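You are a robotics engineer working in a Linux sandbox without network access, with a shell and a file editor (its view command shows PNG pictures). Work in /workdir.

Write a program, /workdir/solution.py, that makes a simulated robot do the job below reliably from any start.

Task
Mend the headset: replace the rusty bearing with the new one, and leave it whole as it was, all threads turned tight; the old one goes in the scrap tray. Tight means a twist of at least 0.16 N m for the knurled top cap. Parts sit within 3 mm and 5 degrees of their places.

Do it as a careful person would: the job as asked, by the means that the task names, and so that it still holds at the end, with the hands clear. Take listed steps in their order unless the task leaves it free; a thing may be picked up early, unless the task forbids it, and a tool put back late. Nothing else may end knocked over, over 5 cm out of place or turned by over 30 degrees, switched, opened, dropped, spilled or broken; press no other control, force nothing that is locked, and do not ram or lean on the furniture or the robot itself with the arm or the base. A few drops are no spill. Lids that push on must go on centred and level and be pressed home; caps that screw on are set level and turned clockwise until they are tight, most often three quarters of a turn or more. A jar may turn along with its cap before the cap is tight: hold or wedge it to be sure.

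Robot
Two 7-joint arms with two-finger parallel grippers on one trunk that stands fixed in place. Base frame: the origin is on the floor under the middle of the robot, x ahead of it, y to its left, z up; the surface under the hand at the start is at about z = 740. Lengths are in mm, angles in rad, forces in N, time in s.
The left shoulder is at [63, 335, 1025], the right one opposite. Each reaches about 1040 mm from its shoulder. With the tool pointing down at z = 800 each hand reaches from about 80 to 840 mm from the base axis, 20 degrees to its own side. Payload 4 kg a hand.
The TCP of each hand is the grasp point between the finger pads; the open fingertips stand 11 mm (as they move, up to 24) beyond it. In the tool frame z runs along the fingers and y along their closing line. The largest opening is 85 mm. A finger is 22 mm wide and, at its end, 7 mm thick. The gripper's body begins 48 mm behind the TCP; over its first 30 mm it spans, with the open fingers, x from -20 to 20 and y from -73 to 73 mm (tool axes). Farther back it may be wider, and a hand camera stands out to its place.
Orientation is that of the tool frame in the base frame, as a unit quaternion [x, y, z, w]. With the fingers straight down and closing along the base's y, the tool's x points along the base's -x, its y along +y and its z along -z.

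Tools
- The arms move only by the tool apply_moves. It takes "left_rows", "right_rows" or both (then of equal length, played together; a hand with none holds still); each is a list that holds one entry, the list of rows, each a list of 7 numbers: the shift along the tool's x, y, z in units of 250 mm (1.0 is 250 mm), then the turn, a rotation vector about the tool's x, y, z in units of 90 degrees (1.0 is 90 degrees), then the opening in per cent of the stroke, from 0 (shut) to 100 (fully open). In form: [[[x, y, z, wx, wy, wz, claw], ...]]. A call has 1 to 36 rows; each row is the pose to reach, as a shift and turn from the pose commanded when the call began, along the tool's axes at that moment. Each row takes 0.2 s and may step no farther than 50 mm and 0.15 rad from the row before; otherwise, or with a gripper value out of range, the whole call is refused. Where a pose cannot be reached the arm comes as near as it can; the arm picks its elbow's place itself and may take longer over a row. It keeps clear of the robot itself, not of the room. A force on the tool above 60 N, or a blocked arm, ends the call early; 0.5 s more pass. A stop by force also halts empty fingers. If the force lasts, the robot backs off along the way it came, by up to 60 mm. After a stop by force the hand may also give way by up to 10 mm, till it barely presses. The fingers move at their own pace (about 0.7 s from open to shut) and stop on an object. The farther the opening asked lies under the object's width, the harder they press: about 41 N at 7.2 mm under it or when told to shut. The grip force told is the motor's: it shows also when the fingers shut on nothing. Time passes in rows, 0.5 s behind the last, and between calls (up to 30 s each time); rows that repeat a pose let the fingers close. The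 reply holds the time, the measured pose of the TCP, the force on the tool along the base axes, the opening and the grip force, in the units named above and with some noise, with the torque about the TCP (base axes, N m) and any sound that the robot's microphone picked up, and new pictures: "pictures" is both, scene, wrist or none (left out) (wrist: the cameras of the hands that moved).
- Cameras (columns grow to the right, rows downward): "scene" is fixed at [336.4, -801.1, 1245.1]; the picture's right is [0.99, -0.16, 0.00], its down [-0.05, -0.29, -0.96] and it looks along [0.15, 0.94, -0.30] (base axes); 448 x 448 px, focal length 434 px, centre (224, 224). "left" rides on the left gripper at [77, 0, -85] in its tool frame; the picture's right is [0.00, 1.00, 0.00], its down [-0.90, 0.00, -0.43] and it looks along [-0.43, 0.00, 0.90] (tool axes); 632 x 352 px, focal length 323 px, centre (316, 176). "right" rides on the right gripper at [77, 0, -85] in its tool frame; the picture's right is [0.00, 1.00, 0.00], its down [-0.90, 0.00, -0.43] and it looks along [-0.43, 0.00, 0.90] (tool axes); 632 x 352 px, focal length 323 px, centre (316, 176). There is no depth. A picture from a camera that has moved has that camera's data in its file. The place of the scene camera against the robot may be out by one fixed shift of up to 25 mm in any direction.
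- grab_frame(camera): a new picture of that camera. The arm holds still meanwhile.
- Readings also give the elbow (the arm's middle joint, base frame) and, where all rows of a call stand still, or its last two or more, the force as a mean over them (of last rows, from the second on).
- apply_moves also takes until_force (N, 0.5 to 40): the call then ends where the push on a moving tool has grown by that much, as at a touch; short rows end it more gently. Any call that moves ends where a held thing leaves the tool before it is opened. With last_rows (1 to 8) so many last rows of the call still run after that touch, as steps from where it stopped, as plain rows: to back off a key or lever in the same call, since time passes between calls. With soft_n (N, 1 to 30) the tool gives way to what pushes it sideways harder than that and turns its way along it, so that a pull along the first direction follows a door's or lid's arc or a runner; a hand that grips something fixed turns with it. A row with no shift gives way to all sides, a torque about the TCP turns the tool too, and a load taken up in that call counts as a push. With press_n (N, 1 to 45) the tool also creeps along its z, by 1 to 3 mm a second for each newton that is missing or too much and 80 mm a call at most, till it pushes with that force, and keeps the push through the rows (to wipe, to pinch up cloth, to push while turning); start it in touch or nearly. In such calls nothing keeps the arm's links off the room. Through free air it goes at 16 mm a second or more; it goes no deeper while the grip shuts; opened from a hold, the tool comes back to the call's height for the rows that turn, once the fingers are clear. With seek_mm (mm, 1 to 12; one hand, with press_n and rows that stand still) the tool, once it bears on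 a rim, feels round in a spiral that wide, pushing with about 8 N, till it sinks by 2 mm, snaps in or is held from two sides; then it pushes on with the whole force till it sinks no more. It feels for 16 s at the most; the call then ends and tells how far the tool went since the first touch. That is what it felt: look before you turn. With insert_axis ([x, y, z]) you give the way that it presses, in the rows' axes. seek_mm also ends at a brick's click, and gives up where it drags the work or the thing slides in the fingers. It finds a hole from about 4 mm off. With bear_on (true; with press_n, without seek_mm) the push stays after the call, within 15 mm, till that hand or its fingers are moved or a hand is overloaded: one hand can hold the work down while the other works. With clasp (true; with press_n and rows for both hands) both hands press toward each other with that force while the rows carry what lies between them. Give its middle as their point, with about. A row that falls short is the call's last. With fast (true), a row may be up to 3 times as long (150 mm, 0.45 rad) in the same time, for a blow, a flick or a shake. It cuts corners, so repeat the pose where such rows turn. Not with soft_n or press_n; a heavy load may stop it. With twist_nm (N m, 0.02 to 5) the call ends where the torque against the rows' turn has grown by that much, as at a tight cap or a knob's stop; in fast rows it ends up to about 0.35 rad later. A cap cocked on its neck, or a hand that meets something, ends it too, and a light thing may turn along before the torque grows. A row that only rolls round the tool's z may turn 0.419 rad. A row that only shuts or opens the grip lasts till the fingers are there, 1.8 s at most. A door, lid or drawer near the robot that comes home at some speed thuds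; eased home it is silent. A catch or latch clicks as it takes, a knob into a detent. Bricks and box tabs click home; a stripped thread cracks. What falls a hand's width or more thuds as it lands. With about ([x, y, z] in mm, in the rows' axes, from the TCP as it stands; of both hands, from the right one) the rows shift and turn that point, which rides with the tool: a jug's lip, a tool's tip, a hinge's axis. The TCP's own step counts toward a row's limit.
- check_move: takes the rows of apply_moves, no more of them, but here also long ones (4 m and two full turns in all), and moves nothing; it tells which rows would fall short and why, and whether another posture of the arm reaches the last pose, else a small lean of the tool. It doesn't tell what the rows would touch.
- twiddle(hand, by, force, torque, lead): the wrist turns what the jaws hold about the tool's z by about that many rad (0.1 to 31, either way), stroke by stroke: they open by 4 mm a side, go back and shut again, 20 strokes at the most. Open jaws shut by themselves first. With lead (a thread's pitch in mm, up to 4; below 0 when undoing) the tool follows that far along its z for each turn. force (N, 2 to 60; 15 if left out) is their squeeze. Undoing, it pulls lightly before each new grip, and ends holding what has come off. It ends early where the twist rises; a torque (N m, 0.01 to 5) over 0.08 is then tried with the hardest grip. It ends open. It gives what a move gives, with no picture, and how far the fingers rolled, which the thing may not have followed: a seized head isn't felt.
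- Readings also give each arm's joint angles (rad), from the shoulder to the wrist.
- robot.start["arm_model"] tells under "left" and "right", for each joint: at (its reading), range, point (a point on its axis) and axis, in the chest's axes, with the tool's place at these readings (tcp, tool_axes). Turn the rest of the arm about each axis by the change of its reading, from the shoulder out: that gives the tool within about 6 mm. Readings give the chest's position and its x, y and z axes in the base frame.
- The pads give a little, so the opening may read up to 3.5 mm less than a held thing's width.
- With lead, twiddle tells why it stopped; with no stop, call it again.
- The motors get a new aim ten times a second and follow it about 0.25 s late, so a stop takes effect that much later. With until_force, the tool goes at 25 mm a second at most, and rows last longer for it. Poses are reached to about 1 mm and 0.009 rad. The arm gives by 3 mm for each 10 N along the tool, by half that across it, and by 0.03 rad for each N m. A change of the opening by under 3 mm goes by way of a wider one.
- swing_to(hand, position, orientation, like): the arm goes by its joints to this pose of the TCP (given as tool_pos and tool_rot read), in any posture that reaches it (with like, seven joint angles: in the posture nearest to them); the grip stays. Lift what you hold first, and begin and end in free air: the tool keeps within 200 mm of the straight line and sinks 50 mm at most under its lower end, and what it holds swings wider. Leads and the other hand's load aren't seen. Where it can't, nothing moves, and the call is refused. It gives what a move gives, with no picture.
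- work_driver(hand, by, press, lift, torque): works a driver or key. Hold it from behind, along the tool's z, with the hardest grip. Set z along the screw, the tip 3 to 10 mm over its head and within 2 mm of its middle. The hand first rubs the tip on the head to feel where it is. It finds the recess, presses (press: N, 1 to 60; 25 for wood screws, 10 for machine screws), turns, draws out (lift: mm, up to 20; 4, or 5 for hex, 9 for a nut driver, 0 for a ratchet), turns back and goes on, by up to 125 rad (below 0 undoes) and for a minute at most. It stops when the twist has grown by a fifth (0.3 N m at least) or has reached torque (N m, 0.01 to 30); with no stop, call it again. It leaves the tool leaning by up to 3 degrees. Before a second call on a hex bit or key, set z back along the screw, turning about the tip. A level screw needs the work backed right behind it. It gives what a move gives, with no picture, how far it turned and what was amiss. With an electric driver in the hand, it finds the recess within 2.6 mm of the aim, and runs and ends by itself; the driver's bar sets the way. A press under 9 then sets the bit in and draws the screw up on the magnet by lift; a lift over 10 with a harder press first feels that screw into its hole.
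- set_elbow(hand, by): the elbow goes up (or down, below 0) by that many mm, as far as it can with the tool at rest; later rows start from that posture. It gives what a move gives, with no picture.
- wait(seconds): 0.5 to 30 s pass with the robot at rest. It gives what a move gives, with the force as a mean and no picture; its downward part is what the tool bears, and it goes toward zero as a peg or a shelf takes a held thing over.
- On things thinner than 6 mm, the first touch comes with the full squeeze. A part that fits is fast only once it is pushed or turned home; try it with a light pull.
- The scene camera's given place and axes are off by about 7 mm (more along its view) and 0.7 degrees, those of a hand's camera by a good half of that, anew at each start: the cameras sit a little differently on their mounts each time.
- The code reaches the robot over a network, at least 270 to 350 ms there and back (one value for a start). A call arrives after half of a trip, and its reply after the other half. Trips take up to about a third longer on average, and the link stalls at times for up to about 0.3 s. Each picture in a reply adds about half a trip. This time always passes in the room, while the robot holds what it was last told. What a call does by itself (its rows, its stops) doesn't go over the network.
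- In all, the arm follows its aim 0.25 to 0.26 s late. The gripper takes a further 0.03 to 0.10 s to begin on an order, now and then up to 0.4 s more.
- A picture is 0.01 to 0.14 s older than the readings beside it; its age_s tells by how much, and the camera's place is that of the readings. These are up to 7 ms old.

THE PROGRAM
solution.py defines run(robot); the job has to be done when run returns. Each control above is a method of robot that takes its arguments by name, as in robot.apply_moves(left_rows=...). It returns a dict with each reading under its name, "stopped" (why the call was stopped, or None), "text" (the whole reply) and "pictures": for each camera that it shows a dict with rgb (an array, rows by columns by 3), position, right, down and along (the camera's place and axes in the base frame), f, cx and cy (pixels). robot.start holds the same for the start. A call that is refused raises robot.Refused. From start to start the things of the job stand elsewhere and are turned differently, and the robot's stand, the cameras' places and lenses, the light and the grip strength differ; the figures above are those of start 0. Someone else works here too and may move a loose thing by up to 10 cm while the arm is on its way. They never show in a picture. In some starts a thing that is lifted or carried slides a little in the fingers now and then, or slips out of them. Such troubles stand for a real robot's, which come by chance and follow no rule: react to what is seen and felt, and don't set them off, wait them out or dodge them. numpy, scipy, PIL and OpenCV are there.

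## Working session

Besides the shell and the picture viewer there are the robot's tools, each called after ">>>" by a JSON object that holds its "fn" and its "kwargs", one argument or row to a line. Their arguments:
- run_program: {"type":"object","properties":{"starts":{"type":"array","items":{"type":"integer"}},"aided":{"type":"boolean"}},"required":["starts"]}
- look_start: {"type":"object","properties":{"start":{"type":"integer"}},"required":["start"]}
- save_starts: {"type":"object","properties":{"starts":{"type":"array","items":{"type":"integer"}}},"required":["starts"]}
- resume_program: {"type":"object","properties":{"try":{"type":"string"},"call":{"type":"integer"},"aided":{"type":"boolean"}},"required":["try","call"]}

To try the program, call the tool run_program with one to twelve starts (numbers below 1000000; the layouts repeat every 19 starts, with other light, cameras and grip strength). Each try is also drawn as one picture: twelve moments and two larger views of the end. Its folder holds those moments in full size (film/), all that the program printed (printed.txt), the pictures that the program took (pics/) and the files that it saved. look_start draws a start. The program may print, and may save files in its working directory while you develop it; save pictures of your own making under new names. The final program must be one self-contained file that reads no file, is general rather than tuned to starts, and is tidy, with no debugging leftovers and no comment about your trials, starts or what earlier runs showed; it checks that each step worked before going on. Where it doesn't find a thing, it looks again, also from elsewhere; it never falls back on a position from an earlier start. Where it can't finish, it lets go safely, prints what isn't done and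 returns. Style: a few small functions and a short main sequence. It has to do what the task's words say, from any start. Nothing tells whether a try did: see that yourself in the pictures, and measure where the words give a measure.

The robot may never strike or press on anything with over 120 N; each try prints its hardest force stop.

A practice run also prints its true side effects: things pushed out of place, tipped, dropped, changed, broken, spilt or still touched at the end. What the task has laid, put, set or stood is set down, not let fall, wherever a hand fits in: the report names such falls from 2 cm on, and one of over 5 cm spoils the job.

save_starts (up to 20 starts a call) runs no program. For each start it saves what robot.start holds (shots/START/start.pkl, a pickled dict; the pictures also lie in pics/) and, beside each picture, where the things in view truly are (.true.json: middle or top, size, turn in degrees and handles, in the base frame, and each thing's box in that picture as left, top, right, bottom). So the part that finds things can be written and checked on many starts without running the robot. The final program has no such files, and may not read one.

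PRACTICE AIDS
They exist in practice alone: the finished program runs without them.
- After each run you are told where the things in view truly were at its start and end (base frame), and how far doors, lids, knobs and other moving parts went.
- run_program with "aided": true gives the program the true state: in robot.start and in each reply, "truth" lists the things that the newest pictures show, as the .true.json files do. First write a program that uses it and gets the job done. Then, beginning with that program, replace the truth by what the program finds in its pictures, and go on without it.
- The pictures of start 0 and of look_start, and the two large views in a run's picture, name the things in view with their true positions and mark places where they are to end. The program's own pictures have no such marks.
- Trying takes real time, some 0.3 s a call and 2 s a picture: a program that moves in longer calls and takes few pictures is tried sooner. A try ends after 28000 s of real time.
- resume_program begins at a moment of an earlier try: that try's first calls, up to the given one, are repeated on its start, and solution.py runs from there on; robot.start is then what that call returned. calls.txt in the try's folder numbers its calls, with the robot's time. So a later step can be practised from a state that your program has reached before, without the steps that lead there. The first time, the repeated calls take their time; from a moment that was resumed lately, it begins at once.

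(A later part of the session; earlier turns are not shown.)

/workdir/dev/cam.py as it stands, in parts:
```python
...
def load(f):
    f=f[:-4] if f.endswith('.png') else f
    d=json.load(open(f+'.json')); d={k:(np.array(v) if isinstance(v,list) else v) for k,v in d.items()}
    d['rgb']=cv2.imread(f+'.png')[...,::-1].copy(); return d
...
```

```bash
cd /workdir && ls runs/014_start4 && head -50 runs/014_start4/calls.txt && cat dev/cam.py dev/m.py; cat solution.py | tail -40
```

```text
calls.txt
film
film.png
pics
printed.txt
solution.py
1 2.8 s apply_moves
2 4.3 s apply_moves
3 5.4 s apply_moves
4 6.7 s apply_moves
5 8.6 s apply_moves
6 10.4 s apply_moves
7 11.3 s apply_moves
8 13.1 s apply_moves
9 14.2 s apply_moves
10 16.0 s apply_moves
11 16.9 s apply_moves
12 18.7 s apply_moves
13 19.8 s apply_moves
14 23.4 s apply_moves
15 24.2 s apply_moves
16 26.0 s apply_moves
17 27.1 s apply_moves
18 30.7 s apply_moves
19 31.5 s apply_moves
20 33.4 s apply_moves
21 34.5 s apply_moves
22 40.1 s apply_moves
23 41.0 s apply_moves
24 43.5 s apply_moves
25 44.9 s apply_moves
26 46.6 s apply_moves
27 49.3 s apply_moves
28 51.1 s apply_moves
29 52.2 s apply_moves
30 55.5 s apply_moves
31 56.5 s apply_moves
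32 60.1 s apply_moves
33 61.0 s apply_moves
34 66.7 s apply_moves
35 67.5 s apply_moves
36 68.6 s apply_moves
37 69.8 s apply_moves
38 70.8 s apply_moves
39 71.9 s apply_moves
40 72.8 s apply_moves
41 75.2 s apply_moves
42 139.6 s twiddle
43 140.5 s apply_moves
44 196.0 s twiddle
45 196.8 s apply_moves
46 197.9 s apply_moves
47 234.3 s twiddle
48 235.2 s apply_moves
49 236.6 s apply_moves
50 238.1 s apply_moves
import json,cv2,numpy as np
def load(f):
    f=f[:-4] if f.endswith('.png') else f
    d=json.load(open(f+'.json')); d={k:(np.array(v) if isinstance(v,list) else v) for k,v in d.items()}
    d['rgb']=cv2.imread(f+'.png')[...,::-1].copy(); return d
def ray(p,u,v): return p['along']+p['right']*(u-p['cx'])/p['f']+p['down']*(v-p['cy'])/p['f']
def onz(p,u,v,z):
    d=ray(p,u,v); return p['position']+d*(z-p['position'][2])/d[2]
def proj(p,P):
    d=np.asarray(P,float)-p['position']; z=d@p['along']
    return np.stack([p['cx']+p['f']*(d@p['right'])/z,p['cy']+p['f']*(d@p['down'])/z],-1)
import sys,cv2,numpy as np,glob
# m.py out cols scale files...
out,cols,sc=sys.argv[1],int(sys.argv[2]),float(sys.argv[3])
ims=[]
for f in sys.argv[4:]:
    crop=None
    if '@' in f: f,c=f.split('@'); crop=list(map(int,c.split(',')))
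    im=cv2.imread(f)
    if crop: im=im[crop[1]:crop[3],crop[0]:crop[2]]
    im=cv2.resize(im,None,fx=sc,fy=sc,interpolation=cv2.INTER_CUBIC if sc>1 else cv2.INTER_AREA)
    cv2.putText(im,f.split('/')[-1][:-4],(4,14),0,0.5,(0,255,255),1)
    ims.append(im)
H=max(i.shape[0] for i in ims);W=max(i.shape[1] for i in ims)
ims=[cv2.copyMakeBorder(i,0,H-i.shape[0],0,W-i.shape[1],0) for i in ims]
while len(ims)%cols: ims.append(np.zeros_like(ims[0]))
cv2.imwrite(out,np.vstack([np.hstack(ims[i:i+cols]) for i in range(0,len(ims),cols)]))
        path = path[1:] + [path[-1]] * max(0, need - len(path) + 1)
        rows = [[*s.aim_rot.inv().apply(p - s.aim) / 250, *(turn * (k + 1) / len(path) / (np.pi / 2)), s.gap / 0.85] for k, p in enumerate(path)]
        rows += [rows[-1]] * hold
        kw.setdefault('pictures', 'none')
        s.read(s.robot.apply_moves(**{s.side+'_rows': [np.array(rows).tolist()]}, **kw))
        goal = path[-1]
        s.err = s.pos - goal
        if s.stopped or np.linalg.norm(s.err) > 5:
            s.aim, s.aim_rot = s.pos, s.rot
            return False
        s.aim = goal + 0.4 * s.err
        s.aim_rot = rot * Rot.from_rotvec(0.3 * (rot.inv() * s.rot).as_rotvec())
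        return True
    def settle(s, p, rot=None, tol=0.5, tries=4):
        for i in range(tries):
            s.move(np.array(p, float), rot=rot)
            if np.linalg.norm(s.err) < tol: break
    def grip(s, gap):
        s.move(gap=gap, hold=2)
    def show(s, tag=''):
        print(tag, 't', s.r['t'], s.pos, np.round((s.rot*down().inv()).as_rotvec(degrees=True),1), 'F', s.force, 'op', s.opening, (s.stopped or '')[:70], [l for l in extra(s.r) if not l.startswith(('stopped','right joints','left joints'))] or '')
def extra(r):
    return [l for l in r['text'].split('\n') if not l.startswith(('left_','chest','right_','t:'))]
def find(r,name):
    for t in r.get('truth',[]):
        if name in t['name'] and 'centre' in t: return t
def V(*a): return np.array(a, float)
def run(robot):
    h = Hand(robot, 'right')
    X,Y=601.2,-39.7
    def st():
        r=robot.grab_frame(camera='right'); print([(t['name'][:6],t['centre'],t['yaw'],t['tilt']) for t in r['truth'] if 'centre' in t and any(k in t['name'] for k in ('cap','clamp'))])
    for i in range(6):
        h.resync(robot.twiddle(hand='right', by=9.4, lead=1.0, force=20, torque=0.25)); h.show('tw'); print(h.r['right_ft_torque']); st()
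        if h.stopped: break
    h.gap=h.opening; h.settle([X,Y,1054.5],down(0)); h.grip(0)
    for tq in (0.2,0.3,0.4):
        r0=h.rot
        h.move(rot=h.aim_rot*Rot.from_rotvec([0,0,0.4]),twist_nm=tq,hold=0); h.show('twist'); print(h.r['right_ft_torque'], (r0.inv()*h.rot).as_rotvec(degrees=True)); st()
        h.grip(50); h.move(rot=down(0)); h.grip(0)
```

View /workdir/runs/014_start4/film.png

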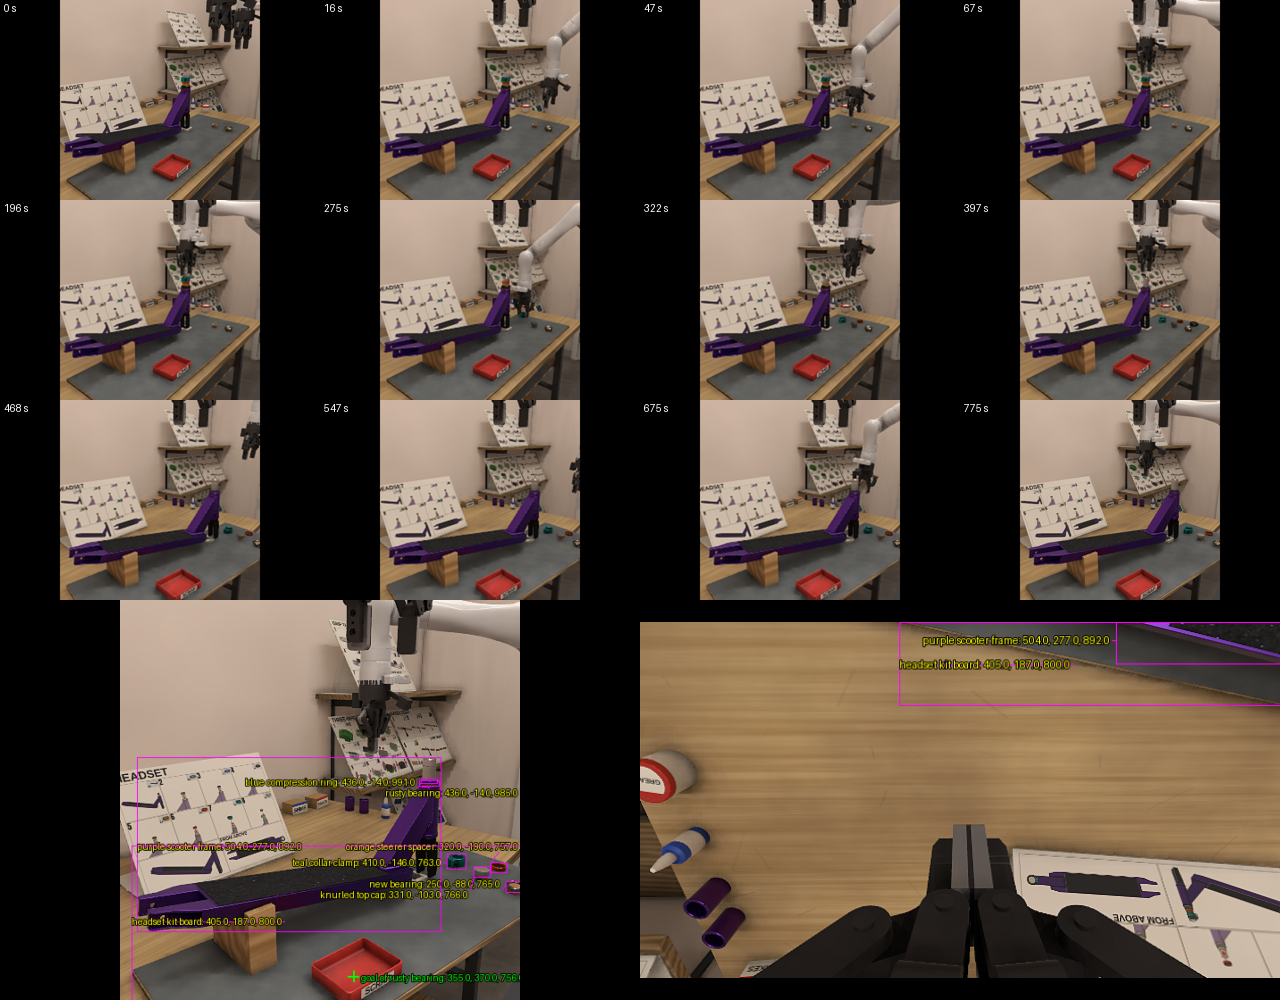

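```bash
cd /workdir && cat runs/014_start4/printed.txt | cut -c1-300; diff <(head -382 runs/013_start4/calls.txt) <(head -382 runs/014_start4/calls.txt) | head -30; tail -20 runs/014_start4/calls.txt; ls runs/014_start4/pics | head; ls runs/014_start4/pics | wc -l; ls runs/014_start4/film
```

```text
tw t 745.5 [ 491.6  -60.7 1183. ] [-1.5 -7.1 -2.4] F [ 0.2  0.2 -0.5] op 0.0 the jaws are shut, and hold nothing ['stops so far: 1, the hardest at 85 N', 'fingers rolled: 0.0', 'strokes: 0']
[0.01, 0.02, 0.01]
[('teal c', [410.0, -146.0, 763.0], -101.0, 0), ('knurle', [331.0, -103.0, 766.0], -103.0, 0)]
twist t 754.1 [ 601.   -39.2 1053.7] [  0.1   0.2 -23.1] F [-0.6 -0.2 -0.4] op 0.0  ['stops so far: 1, the hardest at 85 N']
[-0.03, 0.01, 0.01] [-0.02560849  0.09447455 23.1838704 ]
[('teal c', [410.0, -146.0, 763.0], -101.0, 0), ('knurle', [331.0, -103.0, 766.0], -103.0, 0)]
twist t 761.5 [ 600.6  -39.6 1054. ] [ -0.2  -0.2 -23.2] F [-0.4 -0.8  0.2] op 0.0  ['stops so far: 1, the hardest at 85 N']
[0.01, -0.02, 0.01] [1.63757444e-01 1.83362208e-02 2.30665045e+01]
[('teal c', [410.0, -146.0, 763.0], -101.0, 0), ('knurle', [331.0, -103.0, 766.0], -103.0, 0)]
twist t 769.1 [ 599.9  -39.4 1054.2] [  0.   0. -23.] F [ 0.3  0.1 -0.4] op 0.0  ['stops so far: 1, the hardest at 85 N']
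[0.03, 0.0, 0.02] [ 0.13602033  0.09010337 23.07154013]
[('teal c', [410.0, -146.0, 763.0], -101.0, 0), ('knurle', [331.0, -103.0, 766.0], -103.0, 0)]
4,382c4,382
< 4 7.2 s apply_moves
< 5 9.0 s apply_moves
< 6 10.9 s apply_moves
< 7 11.9 s apply_moves
< 8 13.7 s apply_moves
< 9 14.8 s apply_moves
< 10 16.6 s apply_moves
< 11 17.7 s apply_moves
< 12 19.7 s apply_moves
< 13 20.8 s apply_moves
< 14 24.4 s apply_moves
< 15 25.4 s apply_moves
< 16 27.2 s apply_moves
< 17 28.2 s apply_moves
< 18 31.8 s apply_moves
< 19 32.9 s apply_moves
< 20 34.7 s apply_moves
< 21 35.8 s apply_moves
< 22 41.4 s apply_moves
< 23 42.5 s apply_moves
< 24 45.0 s apply_moves
< 25 46.4 s apply_moves
< 26 48.1 s apply_moves
< 27 51.0 s apply_moves
< 28 52.8 s apply_moves
< 29 53.9 s apply_moves
< 30 57.5 s apply_moves
< 31 58.5 s apply_moves
< 32 62.1 s apply_moves
385 748.0 s apply_moves
386 749.0 s apply_moves
387 750.1 s apply_moves
388 751.2 s apply_moves
389 752.6 s apply_moves
390 754.1 s apply_moves
391 754.5 s grab_frame
392 756.5 s apply_moves
393 758.0 s apply_moves
394 760.1 s apply_moves
395 761.5 s apply_moves
396 761.9 s grab_frame
397 764.1 s apply_moves
398 765.6 s apply_moves
399 767.6 s apply_moves
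400 769.1 s apply_moves
401 769.5 s grab_frame
402 771.5 s apply_moves
403 773.0 s apply_moves
404 775.0 s apply_moves
418_right.json
418_right.png
420_right.json
420_right.png
428_right.json
428_right.png
433_right.json
433_right.png
438_right.json
438_right.png
10
00_0s.png
01_16s.png
02_47s.png
03_67s.png
04_196s.png
05_275s.png
06_322s.png
07_397s.png
08_468s.png
09_547s.png
10_675s.png
11_775s.png
```

```bash
cd /workdir && mkdir -p ds && cat > dev/dump.py <<'E'
import pickle,cv2,sys,os
for s in (4,6,7):
    L=pickle.load(open(f'runs/013_start{s}/log.pkl','rb'))
    os.makedirs(f'ds/{s}',exist_ok=True)
    for i,e in enumerate(L):
        cv2.imwrite(f"ds/{s}/{i:02d}_{e['tag'].replace(' ','_')}.png",e['pic']['rgb'][...,::-1])
E
python3 dev/dump.py; ls ds/7; python3 dev/m.py view/a.png 3 0.75 ds/7/0[0-9]_* ds/7/1[01]_*
```

```text
00_survey.png
01_cal.png
02_cal.png
03_cal.png
04_cal.png
05_cal.png
06_cal.png
07_cal.png
08_cal.png
09_captop.png
10_captop.png
11_captop.png
12_stack_cap.png
13_off_cap.png
14_hand_cap.png
15_parked_cap.png
16_stack_clamp.png
17_hand_clamp.png
18_parked_clamp.png
19_stack_orange.png
20_hand_orange.png
21_parked_orange.png
22_stack_gold.png
23_hand_gold.png
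24_parked_gold.png
25_stack_dust.png
26_hand_dust.png
27_parked_dust.png
28_stack_blue.png
29_hand_blue.png
30_parked_blue.png
31_stack_rusty.png
32_hand_rusty.png
33_parked_rusty.png
34_overview.png
35_overview.png
36_far_new.png
37_mat_new.png
38_grip_new.png
39_over_new.png
40_seat_new.png
41_on_new.png
42_far_blue.png
43_mat_blue.png
44_grip_blue.png
45_over_blue.png
46_seat_blue.png
47_on_blue.png
48_far_dust.png
49_mat_dust.png
50_grip_dust.png
51_over_dust.png
52_seat_dust.png
53_on_dust.png
54_far_gold.png
55_mat_gold.png
56_grip_gold.png
57_over_gold.png
58_seat_gold.png
59_on_gold.png
60_far_orange.png
61_mat_orange.png
62_grip_orange.png
63_over_orange.png
64_seat_orange.png
65_on_orange.png
66_far_clamp.png
67_mat_clamp.png
68_grip_clamp.png
69_over_clamp.png
70_seat_clamp.png
71_on_clamp.png
72_far_cap.png
73_mat_cap.png
74_grip_cap.png
75_over_cap.png
76_seat_cap.png
```

View /workdir/view/a.png

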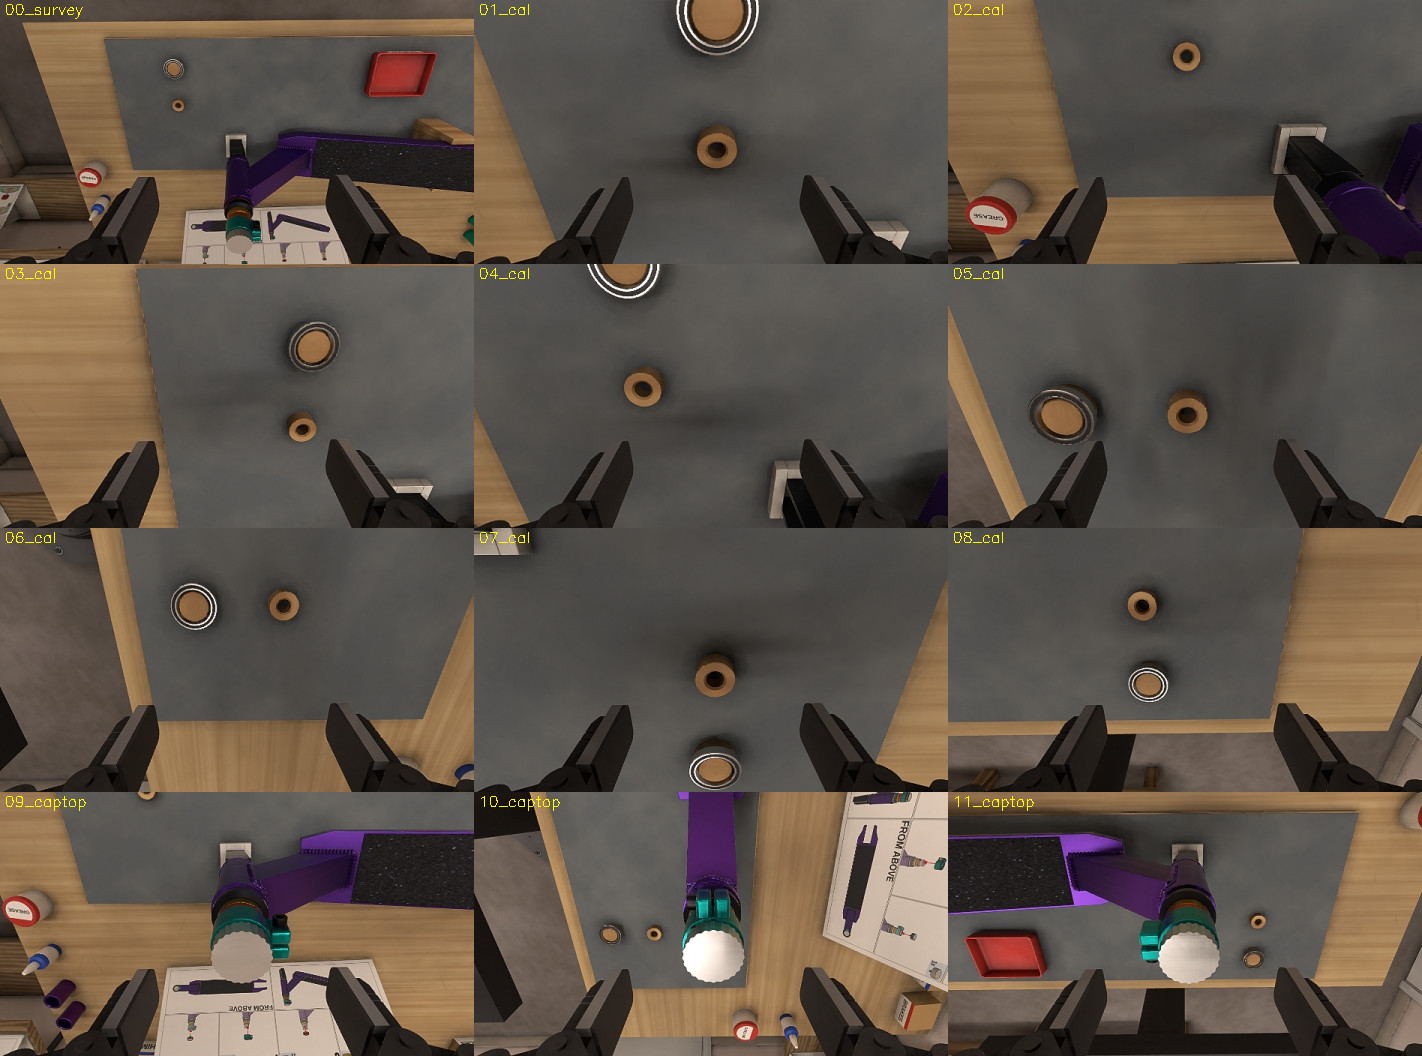

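```bash
cd /workdir && python3 dev/m.py view/a.png 6 1.1 $(for f in ds/7/1[2-9]_* ds/7/2* ds/7/3[0-3]_* ds/7/7[56]*; do echo $f@216,90,416,310; done); python3 dev/m.py view/b.png 6 1.1 $(for f in ds/7/3[6-9]_* ds/7/[456]* ds/7/7[01]_*; do echo $f@216,90,416,310; done)
```

```text
(no output)
```

View /workdir/view/a.png

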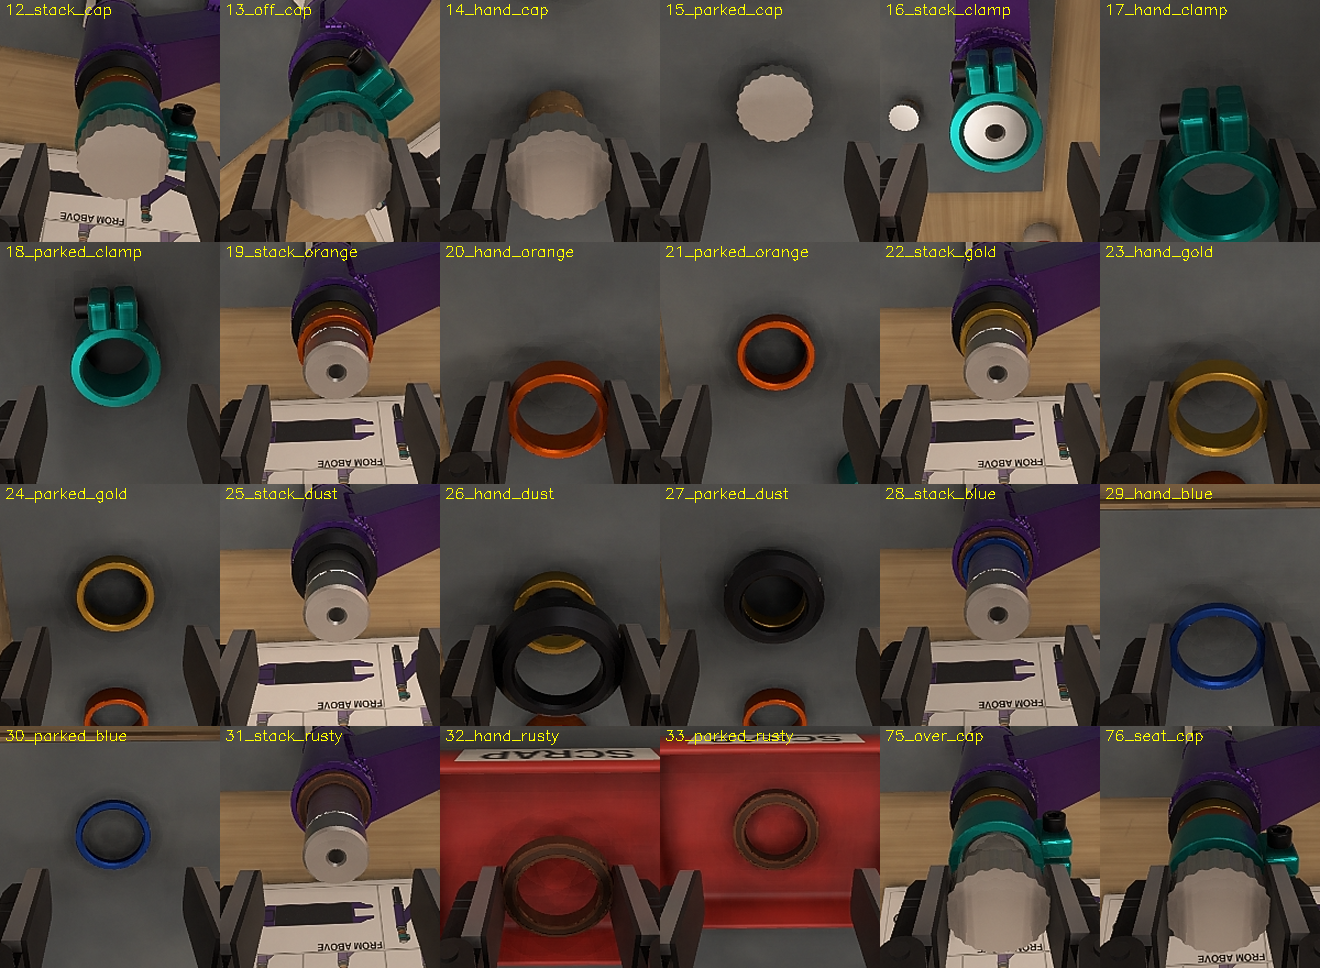

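View /workdir/view/b.png

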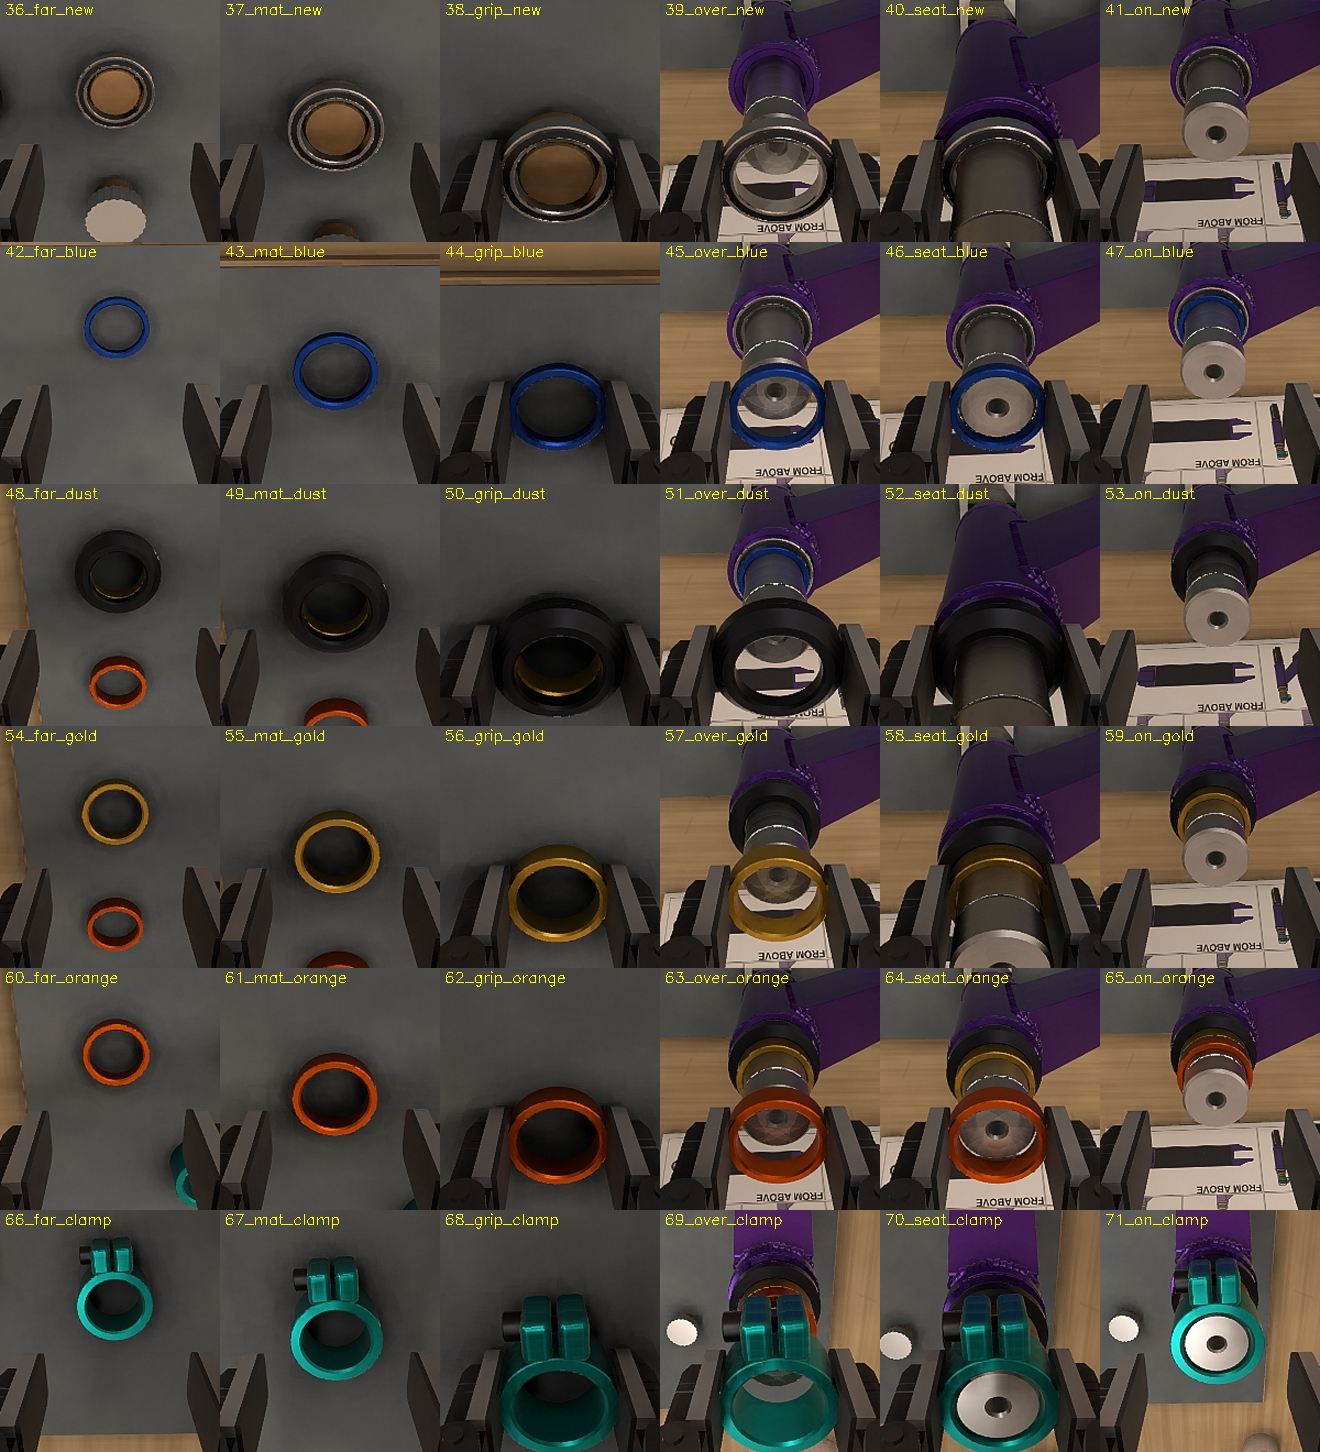

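```bash
cd /workdir && cat > dev/vis.py <<'E'
import itertools
import numpy as np, cv2
from scipy.spatial.transform import Rotation as Rot
from scipy.optimize import least_squares

WHOLE, NEAR, FAR = 0, 1, -1
def tube(outer, inner, height):
    return [(outer, height, WHOLE), (inner, height, WHOLE), (outer, 0, NEAR), (inner, 0, FAR)]
SHAPES = dict(
    holder=[(12, 14, WHOLE), (5, 14, WHOLE), (12, 0, NEAR)],
    steerer=[(14.3, -1, FAR), (4, 0, WHOLE)],
    orange=tube(17.5, 14.6, 10), gold=tube(17.5, 14.6, 10), blue=tube(17.5, 14.6, 5),
    clamp=tube(19, 14.6, 22), rusty=tube(20, 15, 7), new=tube(20, 15, 7),
    dust=[(22, 0, NEAR), (22, 6, FAR), (15, 11, WHOLE)],
    cap=[(17.6, 13, WHOLE), (17.6, 0, NEAR)])

class View:
    def __init__(self, picture, mount=np.zeros(6)):
        self.picture = picture
        self.remount(mount)
        self.rgb = np.asarray(picture['rgb'], np.float32)
        self.slopes = {}
    def remount(self, mount):
        p = self.picture
        axes = np.array([p['right'], p['down'], p['along']], float).T
        self.origin = np.array(p['position'], float) + axes @ mount[:3]
        self.axes = axes @ Rot.from_rotvec(mount[3:], degrees=True).as_matrix()
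    def project(self, points):
        d = (points - self.origin) @ self.axes
        return d[..., :2] / np.maximum(d[..., 2:], 1) * self.picture['f'] + [self.picture['cx'], self.picture['cy']]
    def onz(self, uv, z):
        p = self.picture
        d = self.axes @ [(uv[0]-p['cx'])/p['f'], (uv[1]-p['cy'])/p['f'], 1]
        return self.origin + d * (z - self.origin[2]) / d[2]
    def slope(self, blur):
        if blur not in self.slopes:
            soft = cv2.GaussianBlur(np.sqrt(self.rgb + 4), (0, 0), blur)
            self.slopes[blur] = [cv2.Sobel(soft, cv2.CV_32F, dx, 1 - dx) * blur / 8 for dx in (1, 0)]
        return self.slopes[blur]

def sample(image, uv):
    return cv2.remap(image, (uv - 0.5).astype(np.float32), None, cv2.INTER_LINEAR)

def rim(shape, n=48):
    a = np.arange(n) * 2 * np.pi / n
    out = np.stack([np.cos(a), np.sin(a), 0 * a], 1)
    pts = np.concatenate([out * r + [0, 0, h] for r, h, _ in shape])
    return pts, np.tile(out, (len(shape), 1)), np.repeat([s for _, _, s in shape], n)

def edge_score(view, shape, poses, blur):
    pts, out, side = rim(shape)
    turn = Rot.from_rotvec(np.c_[poses[:, 3:5], np.zeros(len(poses))], degrees=True).as_matrix().transpose(0, 2, 1)
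    world = pts @ turn + poses[:, None, :3]
    uv = view.project(world)
    t = view.project(world + np.cross([0, 0, 0.1], out) @ turn) - uv
    t /= np.linalg.norm(t, axis=-1, keepdims=True) + 1e-9
    gx, gy = (sample(g, uv) for g in view.slope(blur))
    across = np.linalg.norm(gx * t[..., 1:] - gy * t[..., :1], axis=-1)
    along = np.linalg.norm(gx * t[..., :1] + gy * t[..., 1:], axis=-1)
    e = np.maximum(across - along, 0)
    ray = view.origin - world
    facing = np.sum((out @ turn) * ray, -1) / np.linalg.norm(ray, axis=-1)
    w = np.where(side == 0, 1, np.clip(side * facing * 10, 0, 1))
    return np.sum(w * e / (e + 0.6), 1) / np.sum(w, 1)

def refine(view, shape, pose, free, blurs=(2.0, 1.0), step=1.0):
    moves = np.array(list(itertools.product((0, -1, 1), repeat=len(free)))) @ np.array(free, float)
    pose = np.array(pose, float)
    for blur in blurs:
        s = step * blur / 2
        for _ in range(60):
            scores = edge_score(view, shape, pose + s * moves, blur)
            k = scores.argmax()
            pose = pose + s * moves[k]
            if k == 0:
                s /= 2
                if s < 0.04: break
    return pose, scores[k]
XY = np.eye(5)[:2]; XYZ = np.eye(5)[:3]
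def scan(view, shape, centre, span, step, blur=2.0):
    g = np.arange(-span, span + 1e-6, step)
    poses = np.array([[centre[0] + a, centre[1] + b, centre[2], 0, 0] for a in g for b in g])
    return poses[edge_score(view, shape, poses, blur).argmax()]
def draw(view, shape, pose, zoom=3, half=70):
    pts, out, side = rim(shape)
    R = Rot.from_rotvec([*pose[3:5], 0], degrees=True)
    w = R.apply(pts) + pose[:3]
    vis = (side == 0) | (side * np.sum(R.apply(out) * (view.origin - w), -1) > 0)
    uv = view.project(w); c = uv.mean(0).astype(int)
    im = cv2.copyMakeBorder(view.picture['rgb'][..., ::-1], 300, 300, 300, 300, 0)
    im = cv2.resize(im[c[1]-half+300:c[1]+half+300, c[0]-half+300:c[0]+half+300], None, fx=zoom, fy=zoom, interpolation=cv2.INTER_CUBIC)
    for p in uv[vis]:
        q = (p - c + half) * zoom - 0.5
        cv2.circle(im, (int(round(q[0])), int(round(q[1]))), 1, (0, 255, 0), -1)
    return im
def montage(ims, cols, path):
    ims = list(ims)
    while len(ims) % cols: ims.append(np.zeros_like(ims[0]))
    cv2.imwrite(path, np.vstack([np.hstack(ims[i:i+cols]) for i in range(0, len(ims), cols)]))
E
cat > dev/t1.py <<'E'
import sys,pickle; sys.path.insert(0,'dev')
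from vis import *
np.set_printoptions(precision=2,suppress=True,linewidth=170)
def find(T,name):
    for t in T:
        if name in t['name'] and 'centre' in t: return t
ims=[]; M={}
for s in (4,6,7):
    L=pickle.load(open(f'runs/013_start{s}/log.pkl','rb'))
    st=pickle.load(open(f'shots/{s}/start.pkl','rb'))
    B=np.array(find(L[0]['truth'],'new bearing')['centre']); H=np.array([B[0]+80,B[1],752])
    print(s,B,find(L[0]['truth'],'cap')['centre'],L[0]['pic']['f'],L[0]['pic']['cx'],L[0]['pic']['cy'])
    views=[View(e['pic']) for e in L if e['tag']=='cal']
    mount=np.zeros(6); c=H+[0,0,14]
    for it in range(2):
        obs=[]
        for v in views:
            v.remount(mount)
            p,sc=refine(v,SHAPES['holder'],scan(v,SHAPES['holder'],c-[0,0,14],12,1),XY)
            obs.append(v.project(p[:3]+[0,0,14]))
            if it and s!=4: ims.append(draw(v,SHAPES['holder'],p,2,40))
        def res(x):
            r=[]
            for v,o in zip(views,obs):
                v.remount(x[:6]); r+=list((v.project(x[6:])-o)/0.3)
            return np.r_[r,x[:3]/4,x[3:6]/0.5,(x[8]-766)/0.2*ZP]
        for ZP in (0,1):
            o=least_squares(res,np.r_[mount,c]); 
            if it: print(ZP,o.x,np.sqrt(np.diag(np.linalg.inv(o.jac.T@o.jac))),'rms px',0.3*np.sqrt(np.mean(o.fun[:16]**2)).round(2))
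        mount,c=o.x[:6],o.x[6:]
    M[s]=mount
    for e in L:
        if e['tag'].startswith(('stack','on ')) and 'cap' not in e['tag']:
            v=View(e['pic'],mount); g=np.array([B[0]+185.2,B[1]+130.3,1028])
            p,sc=refine(v,SHAPES['steerer'],scan(v,SHAPES['steerer'],g,6,0.5),XY)
            print('  ',e['tag'],p[:2],round(sc,2),end=';')
            if e['tag'] in('stack clamp','stack gold','on new','on clamp') and s!=4: ims.append(draw(v,SHAPES['steerer'],p,2,40))
    print()
pickle.dump(M,open('dev/mounts.pkl','wb'))
montage(ims,8,'view/a.png')
E
python3 dev/t1.py
```

```text
4 [ 416. -170.  765.] [601.0, -40.0, 1031.0] 323.3 316.0 176.0
0 [  -3.07    8.37    3.84    0.02    0.01    0.28  494.84 -169.86  767.01] [0.34 1.75 3.59 0.11 0.11 0.09 0.07 0.07 3.99] rms px 0.22499999999999998
1 [  -3.07    7.94    4.74    0.02    0.01    0.28  494.84 -169.86  766.  ] [0.34 0.34 0.38 0.11 0.11 0.09 0.07 0.07 0.2 ] rms px 0.22499999999999998
   stack clamp [600.08 -40.51] 0.82;   stack orange [600.33 -38.82] 0.59;   stack gold [600.39 -38.82] 0.58;   stack dust [600.45 -38.82] 0.6;   stack blue [600.45 -38.82] 0.59;   stack rusty [600.14 -38.76] 0.6;   on new [600.33 -38.82] 0.59;   on blue [600.64 -39.14] 0.67;   on dust [600.45 -38.82] 0.6;   on gold [600.7  -38.82] 0.58;   on orange [600.45 -38.82] 0.59;   on clamp [600.26 -40.45] 0.82;
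6 [ 316. -170.  765.] [501.0, -40.0, 1031.0] 323.3 316.0 176.0
0 [   6.88    3.78    1.2     0.4     0.43    0.04  394.67 -170.22  758.56] [0.38 1.75 3.6  0.11 0.11 0.09 0.07 0.07 4.  ] rms px 0.23399999999999999
1 [   6.85    6.96   -5.44    0.4     0.44    0.04  394.67 -170.21  765.98] [0.38 0.38 0.4  0.11 0.11 0.09 0.07 0.07 0.2 ] rms px 0.23099999999999998
   stack clamp [499.82 -40.64] 0.82;   stack orange [499.7  -39.64] 0.47;   stack gold [499.64 -39.57] 0.47;   stack dust [499.76 -39.57] 0.49;   stack blue [499.64 -39.39] 0.48;   stack rusty [499.32 -39.7 ] 0.49;   on new [499.64 -39.32] 0.48;   on blue [499.39 -39.45] 0.47;   on dust [499.64 -39.45] 0.48;   on gold [499.64 -39.7 ] 0.49;   on orange [499.76 -39.2 ] 0.5;   on clamp [499.57 -40.76] 0.82;
7 [ 466. -220.  765.] [651.0, -90.0, 1031.0] 323.3 316.0 176.0
0 [  -3.59   -0.59   -0.44    0.41    0.4     0.41  546.2  -220.66  763.78] [0.37 1.76 3.61 0.11 0.11 0.09 0.07 0.07 4.01] rms px 0.279
1 [  -3.61    0.36   -2.43    0.41    0.41    0.4   546.19 -220.66  765.99] [0.37 0.38 0.39 0.11 0.11 0.09 0.07 0.07 0.2 ] rms px 0.279
   stack clamp [650.89 -90.76] 0.82;   stack orange [651.33 -90.14] 0.64;   stack gold [651.51 -90.01] 0.63;   stack dust [651.39 -89.89] 0.63;   stack blue [651.51 -90.01] 0.63;   stack rusty [651.45 -90.14] 0.63;   on new [651.76 -90.2 ] 0.6;   on blue [651.26 -90.26] 0.62;   on dust [651.45 -90.26] 0.63;   on gold [651.58 -90.2 ] 0.61;   on orange [651.58 -90.26] 0.63;   on clamp [651.26 -91.01] 0.82;
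```

View /workdir/view/a.png

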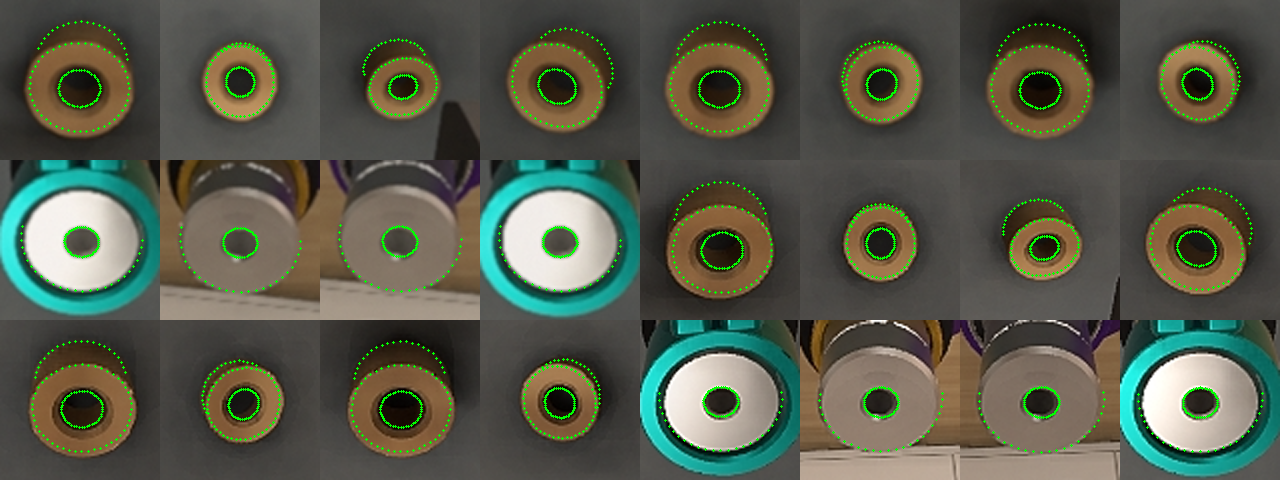

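```bash
cd /workdir && cat > dev/t2.py <<'E'
import sys,pickle; sys.path.insert(0,'dev')
from vis import *
L=pickle.load(open(f'runs/013_start7/log.pkl','rb'))
L4=pickle.load(open(f'runs/013_start4/log.pkl','rb'))
def crop(e,cx,cy,h,z):
    im=e['pic']['rgb'][cy-h:cy+h,cx-h:cx+h,::-1].astype(np.float32)
    im=(255*(im/255)**0.7).astype(np.uint8)
    return cv2.resize(im,(420,420),interpolation=cv2.INTER_CUBIC)
ims=[crop(L[1],323,196,40,5),crop(L4[1],323,180,40,5),crop(L[19],322,200,45,5),crop(L[38],324,245,62,4),crop(L[50],324,245,66,4),crop(L[29],324,238,55,4),crop(L[32],324,238,60,4),crop(L[23],324,238,55,4),crop(L[14],324,235,62,4)]
montage(ims,3,'view/a.png')
E
python3 dev/t2.py
```

```text
(no output)
```

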